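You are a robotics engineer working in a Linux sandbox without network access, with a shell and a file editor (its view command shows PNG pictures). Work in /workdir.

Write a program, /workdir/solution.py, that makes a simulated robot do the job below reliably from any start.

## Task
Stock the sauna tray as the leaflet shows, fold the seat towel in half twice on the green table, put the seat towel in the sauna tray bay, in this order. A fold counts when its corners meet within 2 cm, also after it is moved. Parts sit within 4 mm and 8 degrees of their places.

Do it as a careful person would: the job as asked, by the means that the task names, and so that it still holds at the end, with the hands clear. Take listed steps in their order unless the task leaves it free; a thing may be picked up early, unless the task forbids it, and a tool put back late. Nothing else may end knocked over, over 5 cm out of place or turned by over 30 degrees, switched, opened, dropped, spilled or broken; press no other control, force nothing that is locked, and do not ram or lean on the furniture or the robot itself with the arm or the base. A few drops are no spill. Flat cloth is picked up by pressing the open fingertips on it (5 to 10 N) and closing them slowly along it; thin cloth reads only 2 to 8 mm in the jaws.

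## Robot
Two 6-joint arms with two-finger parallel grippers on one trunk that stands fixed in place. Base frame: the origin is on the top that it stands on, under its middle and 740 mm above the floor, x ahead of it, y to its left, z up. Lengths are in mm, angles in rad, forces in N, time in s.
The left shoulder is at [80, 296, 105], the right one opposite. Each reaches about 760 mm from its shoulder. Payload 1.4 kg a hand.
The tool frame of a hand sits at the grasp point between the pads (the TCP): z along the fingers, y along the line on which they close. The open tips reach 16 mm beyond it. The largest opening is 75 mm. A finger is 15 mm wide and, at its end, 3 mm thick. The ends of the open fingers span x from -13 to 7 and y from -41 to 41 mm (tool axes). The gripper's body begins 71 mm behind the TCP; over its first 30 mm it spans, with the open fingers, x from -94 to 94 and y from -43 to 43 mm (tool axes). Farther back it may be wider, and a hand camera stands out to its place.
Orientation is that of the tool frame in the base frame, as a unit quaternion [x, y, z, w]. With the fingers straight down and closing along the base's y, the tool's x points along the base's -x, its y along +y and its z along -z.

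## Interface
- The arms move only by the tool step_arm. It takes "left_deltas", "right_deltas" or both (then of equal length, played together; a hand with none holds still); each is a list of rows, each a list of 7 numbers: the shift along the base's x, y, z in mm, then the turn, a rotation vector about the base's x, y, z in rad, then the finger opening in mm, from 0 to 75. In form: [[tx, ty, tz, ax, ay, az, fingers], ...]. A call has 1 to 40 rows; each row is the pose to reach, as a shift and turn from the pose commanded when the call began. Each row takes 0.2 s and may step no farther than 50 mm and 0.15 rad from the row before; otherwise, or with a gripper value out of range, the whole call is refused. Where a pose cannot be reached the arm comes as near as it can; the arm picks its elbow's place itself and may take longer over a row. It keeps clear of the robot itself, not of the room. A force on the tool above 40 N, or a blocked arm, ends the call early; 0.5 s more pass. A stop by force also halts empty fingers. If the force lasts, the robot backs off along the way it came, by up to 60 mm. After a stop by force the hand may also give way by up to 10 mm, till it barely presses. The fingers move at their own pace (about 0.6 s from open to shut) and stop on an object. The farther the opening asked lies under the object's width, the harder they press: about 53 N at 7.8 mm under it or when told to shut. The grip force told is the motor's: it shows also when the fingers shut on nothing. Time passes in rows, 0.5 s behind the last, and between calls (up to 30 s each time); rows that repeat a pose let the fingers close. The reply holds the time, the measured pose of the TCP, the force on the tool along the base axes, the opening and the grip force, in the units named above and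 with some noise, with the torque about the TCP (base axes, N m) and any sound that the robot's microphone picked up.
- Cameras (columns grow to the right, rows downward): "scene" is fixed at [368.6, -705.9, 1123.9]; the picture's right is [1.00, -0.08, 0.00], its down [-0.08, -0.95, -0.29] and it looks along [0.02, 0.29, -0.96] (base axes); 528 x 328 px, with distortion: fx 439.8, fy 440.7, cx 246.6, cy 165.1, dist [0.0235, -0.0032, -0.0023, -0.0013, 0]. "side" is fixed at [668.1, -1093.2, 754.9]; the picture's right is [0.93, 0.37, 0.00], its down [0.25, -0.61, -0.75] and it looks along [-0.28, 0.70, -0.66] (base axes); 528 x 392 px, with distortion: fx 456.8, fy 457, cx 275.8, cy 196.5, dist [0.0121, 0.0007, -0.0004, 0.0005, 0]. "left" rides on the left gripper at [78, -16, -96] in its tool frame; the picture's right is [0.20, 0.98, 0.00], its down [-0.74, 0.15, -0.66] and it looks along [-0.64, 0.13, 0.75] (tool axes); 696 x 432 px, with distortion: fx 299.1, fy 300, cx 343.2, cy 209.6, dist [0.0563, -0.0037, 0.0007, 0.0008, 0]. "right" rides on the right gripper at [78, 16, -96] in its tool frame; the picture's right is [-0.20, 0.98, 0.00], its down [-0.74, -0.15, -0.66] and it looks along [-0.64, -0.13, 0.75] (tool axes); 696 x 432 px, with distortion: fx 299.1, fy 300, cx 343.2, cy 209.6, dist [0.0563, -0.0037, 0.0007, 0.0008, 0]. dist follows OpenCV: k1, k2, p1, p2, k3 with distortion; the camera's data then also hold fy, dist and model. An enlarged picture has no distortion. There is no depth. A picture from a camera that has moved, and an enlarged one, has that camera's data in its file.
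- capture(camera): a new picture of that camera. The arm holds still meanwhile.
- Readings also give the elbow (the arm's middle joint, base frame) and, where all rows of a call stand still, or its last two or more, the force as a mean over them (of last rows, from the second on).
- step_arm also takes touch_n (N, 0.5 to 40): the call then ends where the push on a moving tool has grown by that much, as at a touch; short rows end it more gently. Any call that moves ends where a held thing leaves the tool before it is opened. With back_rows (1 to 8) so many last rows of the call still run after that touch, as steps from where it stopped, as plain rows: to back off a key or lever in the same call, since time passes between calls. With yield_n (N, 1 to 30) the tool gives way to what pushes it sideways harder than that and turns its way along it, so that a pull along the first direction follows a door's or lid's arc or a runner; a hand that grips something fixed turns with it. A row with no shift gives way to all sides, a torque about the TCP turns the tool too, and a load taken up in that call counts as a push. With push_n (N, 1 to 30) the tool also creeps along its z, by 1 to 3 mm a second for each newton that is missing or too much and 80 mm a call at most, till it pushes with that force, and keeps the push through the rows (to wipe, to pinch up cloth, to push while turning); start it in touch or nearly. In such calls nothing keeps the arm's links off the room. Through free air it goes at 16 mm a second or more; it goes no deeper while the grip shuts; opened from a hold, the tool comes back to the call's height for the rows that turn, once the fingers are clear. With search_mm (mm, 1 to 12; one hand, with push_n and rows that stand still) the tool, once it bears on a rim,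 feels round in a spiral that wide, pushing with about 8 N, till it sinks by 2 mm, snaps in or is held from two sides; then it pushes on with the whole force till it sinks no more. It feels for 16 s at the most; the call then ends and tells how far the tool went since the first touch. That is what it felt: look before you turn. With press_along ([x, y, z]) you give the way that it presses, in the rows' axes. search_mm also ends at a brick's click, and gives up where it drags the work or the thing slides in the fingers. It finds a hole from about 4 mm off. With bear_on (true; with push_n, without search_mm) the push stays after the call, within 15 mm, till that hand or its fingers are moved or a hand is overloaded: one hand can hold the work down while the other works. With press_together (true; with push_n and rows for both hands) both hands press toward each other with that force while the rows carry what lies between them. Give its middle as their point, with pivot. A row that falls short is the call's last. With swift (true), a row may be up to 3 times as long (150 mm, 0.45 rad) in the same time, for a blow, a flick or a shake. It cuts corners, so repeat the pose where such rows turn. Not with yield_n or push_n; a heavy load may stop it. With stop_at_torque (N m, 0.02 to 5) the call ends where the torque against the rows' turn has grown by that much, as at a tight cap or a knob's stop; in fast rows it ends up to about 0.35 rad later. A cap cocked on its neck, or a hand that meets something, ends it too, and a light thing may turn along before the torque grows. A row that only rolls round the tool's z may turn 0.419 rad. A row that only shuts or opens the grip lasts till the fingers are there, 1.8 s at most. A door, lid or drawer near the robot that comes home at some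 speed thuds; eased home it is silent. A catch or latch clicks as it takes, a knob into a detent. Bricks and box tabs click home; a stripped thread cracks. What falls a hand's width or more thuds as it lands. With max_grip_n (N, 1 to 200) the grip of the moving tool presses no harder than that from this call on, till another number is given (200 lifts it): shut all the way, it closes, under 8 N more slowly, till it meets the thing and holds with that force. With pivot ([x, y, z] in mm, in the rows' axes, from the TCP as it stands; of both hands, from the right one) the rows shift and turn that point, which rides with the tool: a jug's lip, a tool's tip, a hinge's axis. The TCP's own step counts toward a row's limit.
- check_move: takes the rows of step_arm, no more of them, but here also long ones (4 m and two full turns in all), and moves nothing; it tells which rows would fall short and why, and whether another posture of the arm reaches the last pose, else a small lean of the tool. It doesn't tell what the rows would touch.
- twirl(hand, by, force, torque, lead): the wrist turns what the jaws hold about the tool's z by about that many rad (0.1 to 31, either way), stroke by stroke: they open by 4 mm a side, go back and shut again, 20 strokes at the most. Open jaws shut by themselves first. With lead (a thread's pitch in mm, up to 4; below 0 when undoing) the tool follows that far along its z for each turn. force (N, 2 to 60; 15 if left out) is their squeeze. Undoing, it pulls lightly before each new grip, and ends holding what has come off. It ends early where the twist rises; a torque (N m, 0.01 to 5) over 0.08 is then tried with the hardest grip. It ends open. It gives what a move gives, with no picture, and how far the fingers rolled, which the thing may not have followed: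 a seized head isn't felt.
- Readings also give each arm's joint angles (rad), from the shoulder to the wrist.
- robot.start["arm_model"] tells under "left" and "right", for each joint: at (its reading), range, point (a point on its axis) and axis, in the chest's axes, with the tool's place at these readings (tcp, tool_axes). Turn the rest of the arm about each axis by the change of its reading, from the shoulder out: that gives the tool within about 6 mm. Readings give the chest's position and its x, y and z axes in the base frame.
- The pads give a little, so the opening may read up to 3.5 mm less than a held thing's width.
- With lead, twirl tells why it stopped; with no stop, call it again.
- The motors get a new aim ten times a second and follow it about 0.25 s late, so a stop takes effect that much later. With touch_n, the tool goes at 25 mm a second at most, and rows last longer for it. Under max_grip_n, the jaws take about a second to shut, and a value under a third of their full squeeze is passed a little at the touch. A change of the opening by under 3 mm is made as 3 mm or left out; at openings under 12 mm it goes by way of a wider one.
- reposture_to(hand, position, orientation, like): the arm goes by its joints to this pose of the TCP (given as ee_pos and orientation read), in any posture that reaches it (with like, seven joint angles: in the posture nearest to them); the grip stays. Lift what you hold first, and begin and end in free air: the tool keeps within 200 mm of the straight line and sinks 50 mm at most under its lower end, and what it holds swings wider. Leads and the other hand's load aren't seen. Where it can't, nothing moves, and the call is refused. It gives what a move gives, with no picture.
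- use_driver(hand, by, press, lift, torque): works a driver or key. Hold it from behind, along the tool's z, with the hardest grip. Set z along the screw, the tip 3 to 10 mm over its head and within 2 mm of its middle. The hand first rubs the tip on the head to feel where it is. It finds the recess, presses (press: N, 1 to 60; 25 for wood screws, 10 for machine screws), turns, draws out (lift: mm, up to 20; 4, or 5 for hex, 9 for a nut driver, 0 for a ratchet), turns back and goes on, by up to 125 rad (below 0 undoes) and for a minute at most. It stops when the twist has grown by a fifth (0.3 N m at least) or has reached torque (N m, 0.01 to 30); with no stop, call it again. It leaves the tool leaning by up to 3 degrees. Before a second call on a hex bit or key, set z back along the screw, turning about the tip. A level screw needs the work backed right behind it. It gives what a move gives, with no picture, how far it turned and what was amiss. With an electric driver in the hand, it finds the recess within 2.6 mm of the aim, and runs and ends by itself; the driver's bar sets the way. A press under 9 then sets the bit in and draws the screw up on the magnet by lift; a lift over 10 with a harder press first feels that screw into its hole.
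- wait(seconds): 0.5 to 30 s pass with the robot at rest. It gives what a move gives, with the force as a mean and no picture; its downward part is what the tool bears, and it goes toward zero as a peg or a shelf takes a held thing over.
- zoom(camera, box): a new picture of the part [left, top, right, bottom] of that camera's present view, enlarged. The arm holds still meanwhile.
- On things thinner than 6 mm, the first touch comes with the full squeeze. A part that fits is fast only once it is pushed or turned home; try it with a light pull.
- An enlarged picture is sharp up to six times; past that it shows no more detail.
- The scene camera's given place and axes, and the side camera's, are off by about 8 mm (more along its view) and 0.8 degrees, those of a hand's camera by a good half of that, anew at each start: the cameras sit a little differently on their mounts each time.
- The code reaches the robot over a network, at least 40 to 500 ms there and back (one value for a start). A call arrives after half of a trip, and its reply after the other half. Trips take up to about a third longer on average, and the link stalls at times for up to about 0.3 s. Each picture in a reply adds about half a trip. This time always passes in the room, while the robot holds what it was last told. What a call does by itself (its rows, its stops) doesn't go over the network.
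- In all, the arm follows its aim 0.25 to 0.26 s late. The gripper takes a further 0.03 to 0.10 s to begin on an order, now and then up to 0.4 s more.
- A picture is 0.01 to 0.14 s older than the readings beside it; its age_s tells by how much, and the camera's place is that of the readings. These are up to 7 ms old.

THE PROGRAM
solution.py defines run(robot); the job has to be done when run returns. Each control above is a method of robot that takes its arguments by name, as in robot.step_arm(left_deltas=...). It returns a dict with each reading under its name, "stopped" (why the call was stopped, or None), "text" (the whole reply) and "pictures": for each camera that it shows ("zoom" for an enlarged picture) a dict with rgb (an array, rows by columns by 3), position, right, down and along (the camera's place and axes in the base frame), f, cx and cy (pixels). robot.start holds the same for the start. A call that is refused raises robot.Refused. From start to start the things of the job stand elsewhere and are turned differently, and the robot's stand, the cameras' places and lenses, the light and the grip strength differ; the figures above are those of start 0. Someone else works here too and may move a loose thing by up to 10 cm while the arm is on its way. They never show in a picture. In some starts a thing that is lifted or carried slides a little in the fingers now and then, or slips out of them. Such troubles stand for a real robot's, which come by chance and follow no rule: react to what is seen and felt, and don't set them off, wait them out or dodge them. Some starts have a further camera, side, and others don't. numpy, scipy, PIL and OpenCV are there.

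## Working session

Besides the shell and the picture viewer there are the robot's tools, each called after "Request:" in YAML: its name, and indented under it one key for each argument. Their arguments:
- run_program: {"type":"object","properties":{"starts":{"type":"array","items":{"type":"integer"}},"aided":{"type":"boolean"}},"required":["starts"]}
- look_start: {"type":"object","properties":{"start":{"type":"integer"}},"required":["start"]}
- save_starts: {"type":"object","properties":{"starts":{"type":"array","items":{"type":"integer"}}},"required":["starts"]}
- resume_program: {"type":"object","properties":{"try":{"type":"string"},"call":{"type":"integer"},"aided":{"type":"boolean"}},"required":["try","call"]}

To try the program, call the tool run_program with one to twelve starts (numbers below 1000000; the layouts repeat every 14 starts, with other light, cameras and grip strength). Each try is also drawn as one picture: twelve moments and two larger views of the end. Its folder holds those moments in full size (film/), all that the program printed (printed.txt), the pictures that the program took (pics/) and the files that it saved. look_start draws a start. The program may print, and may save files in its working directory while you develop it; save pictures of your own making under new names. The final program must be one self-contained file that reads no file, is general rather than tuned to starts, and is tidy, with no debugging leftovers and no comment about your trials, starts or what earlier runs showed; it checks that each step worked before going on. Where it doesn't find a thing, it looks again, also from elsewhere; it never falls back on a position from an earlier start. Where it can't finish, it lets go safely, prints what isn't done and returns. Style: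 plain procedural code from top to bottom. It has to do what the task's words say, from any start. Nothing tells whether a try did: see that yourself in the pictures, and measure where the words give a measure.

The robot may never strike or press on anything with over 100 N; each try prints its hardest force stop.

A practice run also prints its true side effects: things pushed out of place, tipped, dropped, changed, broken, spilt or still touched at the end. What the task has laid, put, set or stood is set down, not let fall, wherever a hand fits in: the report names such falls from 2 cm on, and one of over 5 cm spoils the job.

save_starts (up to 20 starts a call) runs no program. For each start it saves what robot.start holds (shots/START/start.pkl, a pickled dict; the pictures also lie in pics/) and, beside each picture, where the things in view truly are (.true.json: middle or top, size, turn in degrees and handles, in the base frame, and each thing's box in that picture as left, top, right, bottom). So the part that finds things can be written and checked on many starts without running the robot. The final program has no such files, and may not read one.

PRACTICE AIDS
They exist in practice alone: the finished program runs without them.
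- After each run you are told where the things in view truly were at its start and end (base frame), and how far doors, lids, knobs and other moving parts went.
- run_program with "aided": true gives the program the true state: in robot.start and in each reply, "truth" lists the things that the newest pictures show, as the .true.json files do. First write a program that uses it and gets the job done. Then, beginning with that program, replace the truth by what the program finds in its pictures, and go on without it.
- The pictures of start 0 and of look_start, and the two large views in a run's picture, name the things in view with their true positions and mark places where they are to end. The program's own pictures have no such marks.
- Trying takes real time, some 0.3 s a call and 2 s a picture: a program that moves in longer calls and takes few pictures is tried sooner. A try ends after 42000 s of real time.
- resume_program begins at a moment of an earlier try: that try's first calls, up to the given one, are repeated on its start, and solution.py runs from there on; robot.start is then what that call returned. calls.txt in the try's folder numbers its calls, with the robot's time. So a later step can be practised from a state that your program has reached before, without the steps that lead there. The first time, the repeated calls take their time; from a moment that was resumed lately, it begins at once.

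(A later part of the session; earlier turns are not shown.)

View /workdir/tmp/m.png

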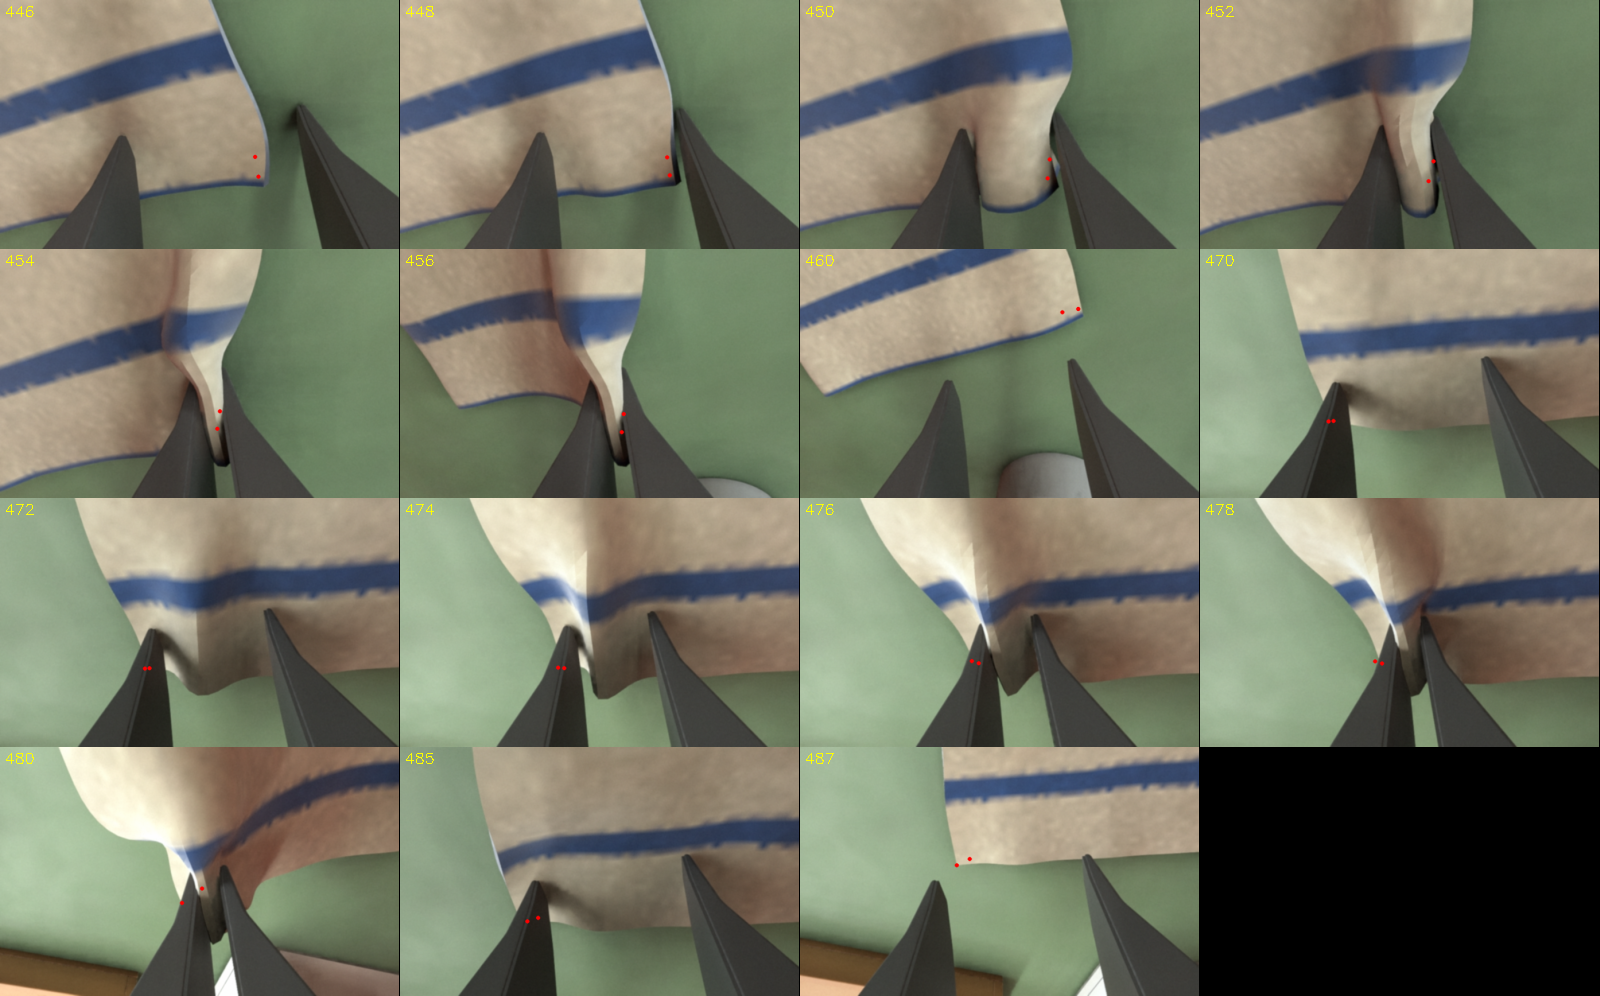

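```bash
cd /workdir && wc -l dev/src/*.py && cat dev/src/90_cloth.py
```

```text
   126 dev/src/10_geometry.py
    28 dev/src/15_body.py
   137 dev/src/20_things.py
   209 dev/src/30_vision.py
   152 dev/src/40_arms.py
   160 dev/src/50_planning.py
   352 dev/src/60_survey.py
   171 dev/src/70_grasps.py
   352 dev/src/80_stocking.py
   269 dev/src/90_cloth.py
    81 dev/src/92_spreading.py
   119 dev/src/95_folding.py
    18 dev/src/99_run.py
  2174 total


# ---------------------------------------------------------------- seeing the towel

TOWEL_SIDES, TOWEL_THICKNESS = np.array([335.0, 390.0]), 5.0


def towel_outline(job, hand, layers=1):
    """The towel's outline, anticlockwise, in the hand camera's view: rows 2 mm apart of x, y, z and if it is a true edge."""
    view = look(job, hand)
    note_room(job, view)
    view.scale = view.lens[0, 0] / view.pose[2, 3]
    mask, blind = towel_mask(job, view)
    pixels = max(cv2.findContours(mask, cv2.RETR_EXTERNAL, cv2.CHAIN_APPROX_NONE)[0], key=len)[:, 0]
    true_edge = 1 - cv2.dilate(blind, np.ones((9, 9)), borderValue=1)[pixels[:, 1], pixels[:, 0]]
    rows = np.c_[unproject(view, cv2.blur(np.float32(pixels), (1, 5)), 0), true_edge]
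    rows = rows[::1 if cv2.contourArea(np.float32(rows[:, :2]), True) > 0 else -1]
    to_camera = view.pose[:3, 3] - rows[:, :3]
    hindmost = np.cross(np.roll(rows, -4, 0)[:, :3] - np.roll(rows, 4, 0)[:, :3], to_camera)[:, 2:] > 0
    rows[:, :2] += to_camera[:, :2] / to_camera[:, 2:] * np.where(hindmost, layers + 0.3, 0.3) * TOWEL_THICKNESS
    along = np.r_[0, np.cumsum(np.minimum(norm(np.diff(rows[:, :2], axis=0), axis=1), 20))]
    rows[:, 2] = layers * TOWEL_THICKNESS
    return np.stack([np.interp(np.arange(0, along[-1], 2), along, column) for column in rows.T], 1)


def corner_at(edge, index):
    """The corner near a point of the outline: its place, its two edges' directions, and how far each runs straight."""
    lines, runs = [], []
    for way in (-1, 1):
        rows = edge[(index + way * np.arange(6, 110)) % len(edge)]
        dx, dy, x, y = cv2.fitLine(np.float32(rows[:20, :2]), cv2.DIST_HUBER, 0, 0.01, 0.01)[:, 0]
        start, direction = np.array([x, y, rows[0, 2]]), np.array([dx, dy, 0]) * np.sign((rows[19] - rows[0])[:2] @ [dx, dy])
        off = norm(np.cross(rows[:, :3] - start, direction), axis=1)
        lines.append((start, direction))
        runs.append(12 + 2 * np.cumprod((off < 3 + 0.2 * np.arange(len(rows))) & (rows[:, 3] > 0.5)).sum())
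    (a, along_a), (b, along_b) = lines
    point = a + along_a * np.linalg.lstsq(np.c_[along_a, -along_b], b - a, rcond=None)[0][0]
    inward = unit(np.cross([0, 0, 1], edge[(index + 14) % len(edge), :3] - edge[index - 14, :3]))
    square = abs(along_a @ along_b) < 0.35 and norm(point - edge[index, :3]) < 12 and min(runs) > 35
    return SimpleNamespace(point=point if square else edge[index, :3], square=square, runs=np.array(runs), layers=round(point[2] / TOWEL_THICKNESS),
                           edges=np.array([along_a, along_b]), inward=unit(along_a + along_b) if square else inward,
                           merit=square - 2 * abs(along_a @ along_b) + min(*runs, 80) / 80)


def farthest(edge, direction):
    """The corner that sticks out most in a direction."""
    return corner_at(edge, np.where(edge[:, 3] > 0.5, edge[:, :3] @ direction, -np.inf).argmax())


def tips_of(edge):
    """The corners of the outline, the most like a corner of the towel's own first."""
    back, ahead = unit(edge[:, :3] - np.roll(edge, 12, 0)[:, :3]), unit(np.roll(edge, -12, 0)[:, :3] - edge[:, :3])
    bend = np.arctan2(np.cross(back, ahead)[:, 2], (back * ahead).sum(1)) * (edge[:, 3] > 0.5)
    peaks = np.flatnonzero((bend > 0.7) & (bend == np.max([np.roll(bend, k) for k in range(-15, 16)], 0)))
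    return sorted((corner_at(edge, index) for index in peaks), key=lambda tip: -tip.merit)


# ---------------------------------------------------------------- handling cloth

TIP_LENGTH, PINCH_OPENING = 16.0, 54.0
PRESS = {"push_n": 7, "press_along": [0, 0, -1]}
RADIAL = np.nan


def within_reach(job, hand, poses, leans=np.arange(0, 1.8, 0.02)):
    """Joint readings for the poses, each tipped outward as far as it takes to reach it."""
    places = poses[..., None, :3, 3]
    outward = shift(*np.moveaxis(places, -1, 0)) @ turn(2, heading(places - arm_foot(hand)))
    q = joints_for(job, hand, outward @ turn(1, -leans) @ inv(outward) @ poses[..., None, :, :])
    first = np.minimum(joint_room(q, 4), 0.08).argmax(-1)
    return np.take_along_axis(q, first[..., None, None], -2)[..., 0, :]


def stop_pose(hand, frame, stop):
    """The upright tool pose for a stop: a point in the frame and the hand's heading there, or RADIAL."""
    point = apply(frame, np.array([stop[:3]], float))[..., 0, :]
    return tool_at(point, heading(point - arm_foot(hand)) if np.isnan(stop[3]) else heading(frame[..., :3, 0]) + stop[3], 0)


def mirrored(hand, stops):
    """Stops that are given for the left hand, for either hand."""
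    return np.array(stops, float) * [1, -SIDE[hand], 1, -SIDE[hand]]


def both_hands(stops):
    return {hand: mirrored(hand, stops) for hand in SIDE}


def overlook(job, hand, points):
    """Take a hand's camera to where it sees as many of the points as it can, from as steeply above as it can."""
    near = np.clip(0.7 * norm(np.ptp(points, axis=0)), 220, 380)
    postures = viewpoints(job, hand, points.mean(0), near, near + 240, points)
    score = outlook(true_links(job, hand, postures)[3] @ mount(job, hand), points) - 0.03 * abs(postures - joints_now(job, hand)).sum(1)
    travel(job, hand, postures[(score + job.rng.uniform(0, 0.05, len(score))).argmax()], 14)


def roomiest(job, xs, ys, yaws, stops):
    """Of these frames on the table, one near the middle in which the hands have room at their stops: x, y, z, heading, tilt."""
    places, room = grid(xs, ys, yaws), 15
    frames = shift(places[:, 0], places[:, 1], 0) @ turn(2, places[:, 2])
    for hand in SIDE:
        for *point, yaw, tilt in stops[hand]:
            q = joints_for(job, hand, frames @ tool_at(point, yaw, tilt))
            room = np.minimum(room, own_clearance(job, hand, q, 30, solids_but(job))[0])
    return frames[(room - abs(places - places.mean(0)) @ [0.1, 0.1, 30]).argmax()]


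def press_down(job, hand, pose, opening):
    """Bring the open fingers down to about this pose, till they press on what lies there."""
    follow(job, {hand: straight(job, hand, shift(0, 0, 32) @ pose, shift(0, 0, 14) @ pose)}, 10, {hand: opening})
    settle(job, hand, shift(0, 0, 14) @ pose, 1.5, 2)
    for rows in (8, 4, 4, 4):
        height = tool_now(job, hand)[2, 3]
        set_fingers(job, hand, [opening] * rows, **PRESS)
        if height - tool_now(job, hand)[2, 3] < 1.5:
            break


def feel_table(job, hand, places):
    """Touch the table at one of the places that the hand's camera shows to be bare, and correct the arm's height by that."""
    overlook(job, hand, places)
    view = look(job, hand)
    note_room(job, view)
    bare = sample(cv2.blur(np.float32(likeness(view, "table") > 0.6) * (1 - view.hidden), (41, 41)), project(view, places)[:, None])[:, 0]
    poses = tool_at(places + [0, 0, TIP_LENGTH], heading(places - arm_foot(hand)), 0)
    above = joints_for(job, hand, shift(0, 0, 45) @ poses)
    best = (300 * bare + np.minimum(clearance(job, hand, above, 14, solids_but(job)), 40) - 0.1 * norm(places - places.mean(0), axis=1)).argmax()
    travel(job, hand, above[best])
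    press_down(job, hand, poses[best], 14)
    job.arms[hand].errors[8] -= np.clip(tool_now(job, hand)[2, 3] - TIP_LENGTH, -9, 9)
    follow(job, {hand: straight(job, hand, shift(0, 0, 70) @ poses[best])})


def prepare_desk(job):
    """Look round the table in front of the robot, learn the left arm's errors, and choose where to work.

    The towel is spread on the desk, and folded on the bench; the x of both frames points away from the robot.
    """
    overlook(job, "right", places_round((300, 120), 150, 150))
    note_room(job, look(job, "right"))
    calibrate_left(job, np.array([330, -150, 0]))
    job.wall_foot = job.wall_foot[::4]
    feel_table(job, "left", places_round((200, 70), 120, 20))
    job.towel_places, job.towel = places_round(inv(job.towel.inverse)[:2, 3], 120, 120), None
    place_frames(job)


def place_frames(job):
    job.desk = roomiest(job, np.arange(120, 181, 10), np.arange(-160, -79, 10), [0.1, 0.2, 0.3],
                        {"left": [(40, 150, 16, -2.5, 0), (290, 160, 32, -1.05, 0.3)],
                         "right": [(40, -150, 16, -1.4, 0), (290, -160, 32, 1.05, 0.3)]})
    job.bench = roomiest(job, np.arange(107, 148, 10), np.arange(-115, -44, 10), np.arange(-0.54, -0.33, 0.05),
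                         {"left": [(10, 10, 27, -0.93, 0), (24, 180, 16, -2.45, 0), (315, 185, 37, -0.69, 0.55)],
                          "right": [(313, 22, 27, 0.17, 0), (24, 15, 16, 2.98, 0), (311, 10, 37, 0.16, 0.38)]})


def holds_cloth(job, hand):
    return 1.0 < gap(job, hand) < 35 and job.arms[hand].opening == 0


def glide(job, goals, step=22):
    """Move along straight lines through each hand's poses, if there is room."""
    paths, bodies = {}, {hand: np.vstack(body_now(job, hand))[None] for hand in SIDE}
    for hand, poses in goals.items():
        corners = [tool_now(job, hand), *poses]
        paths[hand] = within_reach(job, hand, np.vstack([blend(a, b, 8) for a, b in zip(corners, corners[1:])]))
        room, bodies[hand] = own_clearance(job, hand, paths[hand], gap(job, hand), solids_but(job, "towel"))
        room = np.minimum(room, (bodies[hand][..., 2] - bodies[hand][..., 3]).min(-1))
        if room.min() < min(room[0], 0) - 3:
            raise Trouble(f"no room for the {hand} arm to move the towel")
    if apart(bodies["left"][:, ::2], bodies["right"][:, ::2]).min() < 15:
        raise Trouble("the arms would meet")
    follow(job, paths, step)


def draw(job, goals, step=22):
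    """Glide with the cloth in the fingers."""
    glide(job, goals, step)
    if not all(holds_cloth(job, hand) for hand in goals):
        raise Trouble("the towel slipped out of the fingers")


def sweep(job, ways, frame=None, step=22):
    """Take the cloth through each hand's stops, which are given in the desk's frame or another."""
    frame = job.desk if frame is None else frame
    draw(job, {hand: [stop_pose(hand, frame, stop) for stop in stops] for hand, stops in ways.items()}, step)


def plan_pinch(job, hand, tip, yaws, depth):
    """The roomiest way to pinch the cloth so deep inside a tip of its outline; the first headings are liked best.

    The inner fingertip pins the cloth. The outer one runs along the table and sweeps the edge up against it.
    """
    openings, pressed = np.r_[np.linspace(min(depth + 20, 75), 13 + tip.layers, 9), 2 * tip.layers][:, None], 2.4 * tip.layers
    sway = np.minimum(pressed / openings, 0.08 * tip.layers)
    rank, tilt = grid(np.arange(len(yaws)), np.arange(0, 0.81, 0.1)).T
    pins = tool_at((tip.point + depth * tip.inward) * [1, 1, 0], np.take(yaws, rank.astype(int)), tilt)
    side = np.sign(pins[:, :3, 1] @ tip.inward)
    poses = shift(0, 0, pressed + 7 * np.sin(tilt)) @ pins @ turn(0, -side * sway) @ shift(0, -side * openings / 2, -TIP_LENGTH)
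    q = joints_for(job, hand, shift(0, 0, [[8], [45], [8]]) @ poses[[0, 0, -1]])
    room = clearance(job, hand, q, openings[0, 0], solids_but(job, "towel")).min(0)
    score = np.where(room > 0, np.minimum(room, 6) - 8 * tilt - 0.7 * rank, -np.inf)
    if not np.isfinite(score.max()):
        raise Trouble(f"the {hand} hand has no room to pinch the towel")
    return SimpleNamespace(hand=hand, tip=tip, poses=poses[:, score.argmax()], openings=openings[:, 0], score=score.max())


def across(direction):
    """Headings at which the fingers close about along a direction, the truest first."""
    return heading(direction) + grid([0, -0.35, 0.35, -0.7, 0.7], [-np.pi / 2, np.pi / 2]).sum(1)


def pinch(job, plan):
    """Press the open fingertips on the cloth and close them along it. Gives whether they hold it.

    The plan gains the grip: the pose in which the shut fingers stand on the cloth as it lay.
    """
    hand, start = plan.hand, plan.poses[0]
    press_down(job, hand, start, plan.openings[0])
    plan.grip = shift(*(tool_now(job, hand) - start)[:2, 3], 0) @ plan.poses[-1]
    play(job, {hand: reachable(job, hand, plan.poses[:-1] @ inv(start) @ tool_now(job, hand))}, {hand: plan.openings[:-1]}, **PRESS)
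    play(job, {hand: reachable(job, hand, plan.poses[[-1] * 3] @ inv(plan.poses[-2]) @ tool_now(job, hand))}, {hand: 0}, max_grip_n=200)
    return holds_cloth(job, hand)


def release(job, hand):
    """Lower the cloth to the table, open the fingers and lift them off."""
    tool = tool_now(job, hand)
    if holds_cloth(job, hand) and tool[2, 3] > 36:
        sweep(job, {hand: [(*tool[:2, 3], 32, heading(tool[:3, 1]) - np.pi / 2)]}, np.eye(4), 14)
    set_fingers(job, hand, [20, 35, PINCH_OPENING])
    glide(job, {hand: [shift(0, 0, 75) @ tool_now(job, hand)]}, 15)


def survey_towel(job, first, layers=1):
    """The outline of the towel, which is looked for where it was last seen or laid, and again if some of it is out of sight."""
    edges = []
    for hand in (first, OTHER[first], first):
        park(job, OTHER[hand])
        overlook(job, hand, job.towel_places)
        edges.append(towel_outline(job, hand, layers))
        edge = max(edges, key=lambda edge: edge[:, 3].mean())
        job.towel_places = edge[::20, :3] + np.where(edge[::20, 3:] > 0.5, 10, 40) * unit(edge[::20, :3] - edge[:, :3].mean(0))
        if edge[:, 3].mean() > 0.85:
            break
    park(job, hand)
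    return edge


def closer_look(job, hand, tip, yaws):
    """Take a hand to where it could pinch a tip of the towel. Gives the tip as its camera sees it from there."""
    if not holds_cloth(job, OTHER[hand]):
        park(job, OTHER[hand])
    travel(job, hand, joints_for(job, hand, shift(0, 0, 45) @ plan_pinch(job, hand, tip, yaws, 33).poses[0]), 75)
    edge = towel_outline(job, hand, tip.layers)
    edge[:, 3] *= norm(edge[:, :3] - tip.point, axis=1) < 60
    closer = farthest(edge, -tip.inward)
    return closer if edge[:, 3].any() and (closer.square or not tip.square) else tip


def take_tip(job, hand, tip, yaws, sheets=1):
    """Pinch the towel by a tip of its outline, till so many sheets are felt in the fingers. Gives the plan that worked."""
    for depth in np.array([26, 33, 40]) + 5 * tip.layers:
        tip = closer_look(job, hand, tip, yaws)
        plan = plan_pinch(job, hand, tip, yaws, depth)
        if pinch(job, plan) and gap(job, hand) > 1.9 * sheets - 0.8:
            return plan
        release(job, hand)
    raise Trouble("the fingers missed the towel")
```

```bash
cd /workdir && cat dev/src/92_spreading.py dev/src/95_folding.py
```

```text
# ---------------------------------------------------------------- spreading the towel

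def desk_place(job, hand):
    return (inv(job.desk) @ tool_now(job, hand))[:3, 3]


def half_span(job):
    return norm(desk_place(job, "left") - desk_place(job, "right")) / 2


def edge_frame(tips):
    """The frame on the table midway between the left and right hand's tips; x is square to the edge, ahead of the hands."""
    left, right = tips["left"].point, tips["right"].point
    return shift(*(left + right)[:2] / 2, 0) @ turn(2, heading(left - right) - np.pi / 2)


def corners_of(edge, frame, end):
    """For each hand, the outline's corner on its side, at the frame's near end (-1) or far end (1)."""
    return {hand: farthest(edge, frame[:3, :3] @ [end, -SIDE[hand], 0]) for hand in SIDE}


def span(tips):
    return norm(tips["left"].point - tips["right"].point)


def choose_tips(job, edge):
    """A tip for each hand, most likely the two ends of a short edge; or one for one hand if no two can be taken."""
    options = {hand: [] for hand in SIDE}
    for tip in tips_of(edge)[:6]:
        for hand in SIDE:
            with suppress(Trouble):
                options[hand].append((tip, tip.merit + 0.05 * plan_pinch(job, hand, tip, across(tip.inward), 31).score + job.rng.uniform(0, 0.4)))
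    choices = [({hand: tip}, merit - 5) for hand in SIDE for tip, merit in options[hand]]
    for left, left_merit in options["left"]:
        for right, right_merit in options["right"]:
            tips = {"left": left, "right": right}
            askew = np.arccos(edge_frame(tips)[:3, 0] @ job.desk[:3, 0])
            if span(tips) > 170 and askew < 1.7:
                choices.append((tips, left_merit + right_merit - 0.4 * askew - 3 * (span(tips) > TOWEL_SIDES[0] + 20)))
    if not choices:
        raise Trouble("the towel lies out of reach")
    return max(choices, key=lambda choice: choice[1])[0]


def stretch(job):
    """Lift the towel with both hands and part them till the cloth holds them back. Gives half their distance."""
    sweep(job, both_hands([(60, min(half_span(job), 125), 410, -1.05)]), step=30)
    lags = []
    while half_span(job) < 250 and (len(lags) < 2 or lags[-1] < 7):
        wanted = half_span(job) + 14
        sweep(job, both_hands([(60, wanted, 410, -1.05)]), step=8)
        lags.append(wanted - half_span(job))
    sweep(job, both_hands([(40, half_span(job) - sum(lags[-2:]) - 6, 410, -1.05)]))
    return half_span(job)


def lay_out(job, tips):
    """Let the towel hang from its tips, and draw it away from the robot so that its lower part trails on the table."""
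    for hand, tip in tips.items():
        take_tip(job, hand, tip, across(tip.inward))
    sweep(job, {hand: [(*desk_place(job, hand)[:2], 70, RADIAL)] for hand in tips})
    job.towel_places = apply(job.desk, grid([20, 290], [-180, 180], [0]))
    half = stretch(job) if len(tips) == 2 else 0
    stops = [(x, half, z, -1.05) for x, z in [(40, 410), (40, 345), (170, 290), (250, 200), (280, 100), (290, 32)]]
    sweep(job, {hand: mirrored(hand, stops) for hand in tips})
    for hand in tips:
        release(job, hand)


def spread(job):
    """Lay the towel out till a short edge lies straight, with both its corners flat, towards the robot. Gives the corners."""
    for _ in range(7):
        edge = survey_towel(job, "left")
        corners = corners_of(edge, job.desk, -1)
        if (all(corner.square and corner.runs.min() > 50 for corner in corners.values())
                and abs(span(corners) - TOWEL_SIDES[0]) < 18 and edge_frame(corners)[:3, 0] @ job.desk[:3, 0] > 0.9):
            return corners
        lay_out(job, choose_tips(job, edge))
    raise Trouble("the towel would not lie flat")


# ---------------------------------------------------------------- folding the towel

MIRROR_X, MIRROR_Y = np.diag([-1.0, 1, 1, 1]), np.diag([1.0, -1, 1, 1])
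PACKET = TOWEL_SIDES / 2
CURL = 4.0  # A corner that was pinched stays bent, and reaches that much less far.


def headings_near(frame, yaw):
    return heading(frame[:3, 0]) + yaw + np.array([0, 0.15, -0.15])


def take_edge(job, corners, yaws):
    """Pinch a corner with each hand in turn, at headings that are given in the edge's frame, and better the corners by the closer looks.

    Gives the edge's frame and the grips in it.
    """
    sheets = {"left": 1, "right": corners["right"].layers}
    plans = {hand: take_tip(job, hand, corners[hand], headings_near(edge_frame(corners), yaw), sheets[hand]) for hand, yaw in yaws.items()}
    corners.update({hand: plan.tip for hand, plan in plans.items()})
    frame = edge_frame(corners)
    return frame, widened({hand: inv(frame) @ plan.grip for hand, plan in plans.items()}, 4)


def widened(grips, more):
    return {hand: shift(0, -SIDE[hand] * more / 2, 0) @ grip for hand, grip in grips.items()}


def move_edge(job, grips, frames, step=22):
    draw(job, {hand: frames @ grip for hand, grip in grips.items()}, step)


def sight_corners(job, frame, end, corners, layers):
    """Better the corners at an end of the frame by what each hand's own camera sees."""
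    for hand in SIDE:
        corner = corners_of(towel_outline(job, hand, layers), frame, end)[hand]
        if corner.square:
            corners[hand] = corner


def let_down(job, inwards):
    """Open the fingers outward, clear of the lower layers, so that the corners fall flat; then lift the hands off."""
    openings, poses = np.linspace(14, 44, 4), {}
    for hand, inward in inwards.items():
        tool = tool_now(job, hand)
        way = -np.sign(inward @ tool[:3, 1]) * tool[:3, 1]
        poses[hand] = shift(*np.outer(way * [1, 1, -1] + [0, 0, 0.15], (openings - 4) / 2)) @ tool
    play(job, {hand: within_reach(job, hand, path) for hand, path in poses.items()}, dict.fromkeys(inwards, openings))
    glide(job, {hand: [shift(0, 0, 70) @ path[-1]] for hand, path in poses.items()}, 14)


def close_fold(job, grips, frame, end, rest):
    """Bring the edge in the fingers to the frame, which lies at the towel's near end (-1) or far end (1), and let go at a height."""
    move_edge(job, grips, frame @ shift([-30 * end, 0], 0, [rest + 30, rest + 13]), 10)
    move_edge(job, grips, frame @ shift([0], 0, [rest]), 5)
    let_down(job, {hand: frame[:3, :3] @ [-end, SIDE[hand], 0] for hand in SIDE})


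def turning(hand, grip, share, tilt):
    """The grip turned a share of the way to facing the other hand, and tipped by tilt or more, both about the fingertips."""
    tips, tilt = grip @ shift(0, 0, TIP_LENGTH), np.maximum(tilt + np.arcsin(grip[2, 0]), 0)
    yaw = share * (SIDE[hand] * np.pi / 2 - heading(-grip[:3, 0]))
    return shift(*tips[:3, 3]) @ turn(2, yaw) @ shift(*-tips[:3, 3]) @ tips @ turn(1, -tilt) @ shift(0, 0, -TIP_LENGTH)


def first_fold(job, corners):
    """Hang the towel by its short edge, lay its lower half across the bench, and bring the edge back over it."""
    picked, grips = take_edge(job, corners, {"left": -2.5, "right": -1.4})
    grips["left"] = turning("left", grips["left"], 0, 0.2)
    start, lower = job.bench @ shift(PACKET[0], 0, 0) @ turn(2, np.pi / 2), {}
    move_edge(job, grips, picked @ shift([20, 40, 30], 0, [90, 220, 400]))
    job.towel_places = apply(job.bench, grid([-15, 350], [-15, 210], [0]))
    move_edge(job, grips, blend(picked @ shift(30, 0, 400), start @ shift(-110, -40, 400), 3)[1:], 16)
    move_edge(job, grips, start @ shift([-80, 40, 210], [-35, 0, 0], [360, 335, 190]), 16)
    sight_corners(job, start, -1, lower, 1)
    move_edge(job, grips, start @ shift([60], 0, [80]), 16)
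    sight_corners(job, start, -1, lower, 1)
    if len(lower) < 2 or abs(span(lower) - TOWEL_SIDES[0]) > 22:
        raise Trouble("the towel's lower corners do not lie flat")
    grips = widened(grips, np.clip(span(lower) - span(corners), -16, 6))
    close_fold(job, grips, edge_frame(lower) @ shift(-CURL, 0, 0), -1, 3 * TOWEL_THICKNESS)


def second_fold(job, near, far):
    """Turn the near half of the strip over onto the far half; the hands turn with the corners, to their own mirror image."""
    yaws = {"right": 2.98, "left": -2.45}
    corner = closer_look(job, "right", far["right"], headings_near(edge_frame(far), np.pi - yaws["right"]))
    picked, grips = take_edge(job, near, yaws)
    end = shift(*corner.point[:2], 0) @ turn(2, heading(corner.point - near["right"].point)) @ shift(0, span(near) / 2, 0)
    rising = {hand: shift([40, 95, 143], 0, [34, 89, 110]) @ turning(hand, grip, np.array([0.1, 0.6, 1]), np.array([0.25, 0.55, 0.6]))
              for hand, grip in grips.items()}
    draw(job, {hand: [*picked @ poses, end @ MIRROR_X @ poses[1] @ MIRROR_Y] for hand, poses in rising.items()}, 16)
    grips = {hand: MIRROR_X @ turning(hand, grip, 0, 0.38) @ MIRROR_Y for hand, grip in grips.items()}
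    move_edge(job, grips, end @ shift([-60], 0, [75]), 16)
    job.towel_places = apply(end, grid([-190, 15], [-115, 115], [0]))
    close_fold(job, grips, end, 1, 4.5 * TOWEL_THICKNESS)


def inspect_fold(job, layers, size):
    """The near and far corners of the folded towel, if its outline is a rectangle of about this size."""
    edge = survey_towel(job, "right", layers)
    near, far = corners_of(edge, job.bench, -1), corners_of(edge, job.bench, 1)
    sides = np.array([[norm(far[hand].point - near[hand].point) for hand in SIDE], [span(near), span(far)]])
    return near, far, sides


def carry(job, corner):
    """Lift the folded towel by the corner where its layers end, and draw it down into the bay from the bay's far corner."""
    plan = take_tip(job, "right", corner, heading(corner.inward) - np.pi / 2 + np.array([0, 0.15, -0.15, 0.3]), 4)
    picked = shift(*plan.tip.point[:2], 0) @ turn(2, heading(plan.tip.inward))
    grip = inv(picked) @ plan.grip
    place = job.tray @ shift(*BAY_MIDDLE - PACKET[::-1] / 2, TRAY_FLOOR) @ turn(2, np.pi / 4)
    move_edge(job, {"right": grip}, picked @ shift([15, 70, 90], 0, [60, 190, 290]), 16)
    grip = tool_at(grip[:3, 3] * [1, 1, 0], heading(-grip[:3, 0]), 0.4) @ shift(0, 0, -TIP_LENGTH)
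    move_edge(job, {"right": grip}, place @ shift([-20, 120, 225], [120, 50, 0], [285, 280, 250]), 16)
    move_edge(job, {"right": grip}, place @ shift([225, 190, 70], 0, [225, 205, 95]), 12)
    move_edge(job, {"right": grip}, place @ shift([0], 0, [4 * TOWEL_THICKNESS]), 8)
    let_down(job, {"right": place[:3, 0]})
```

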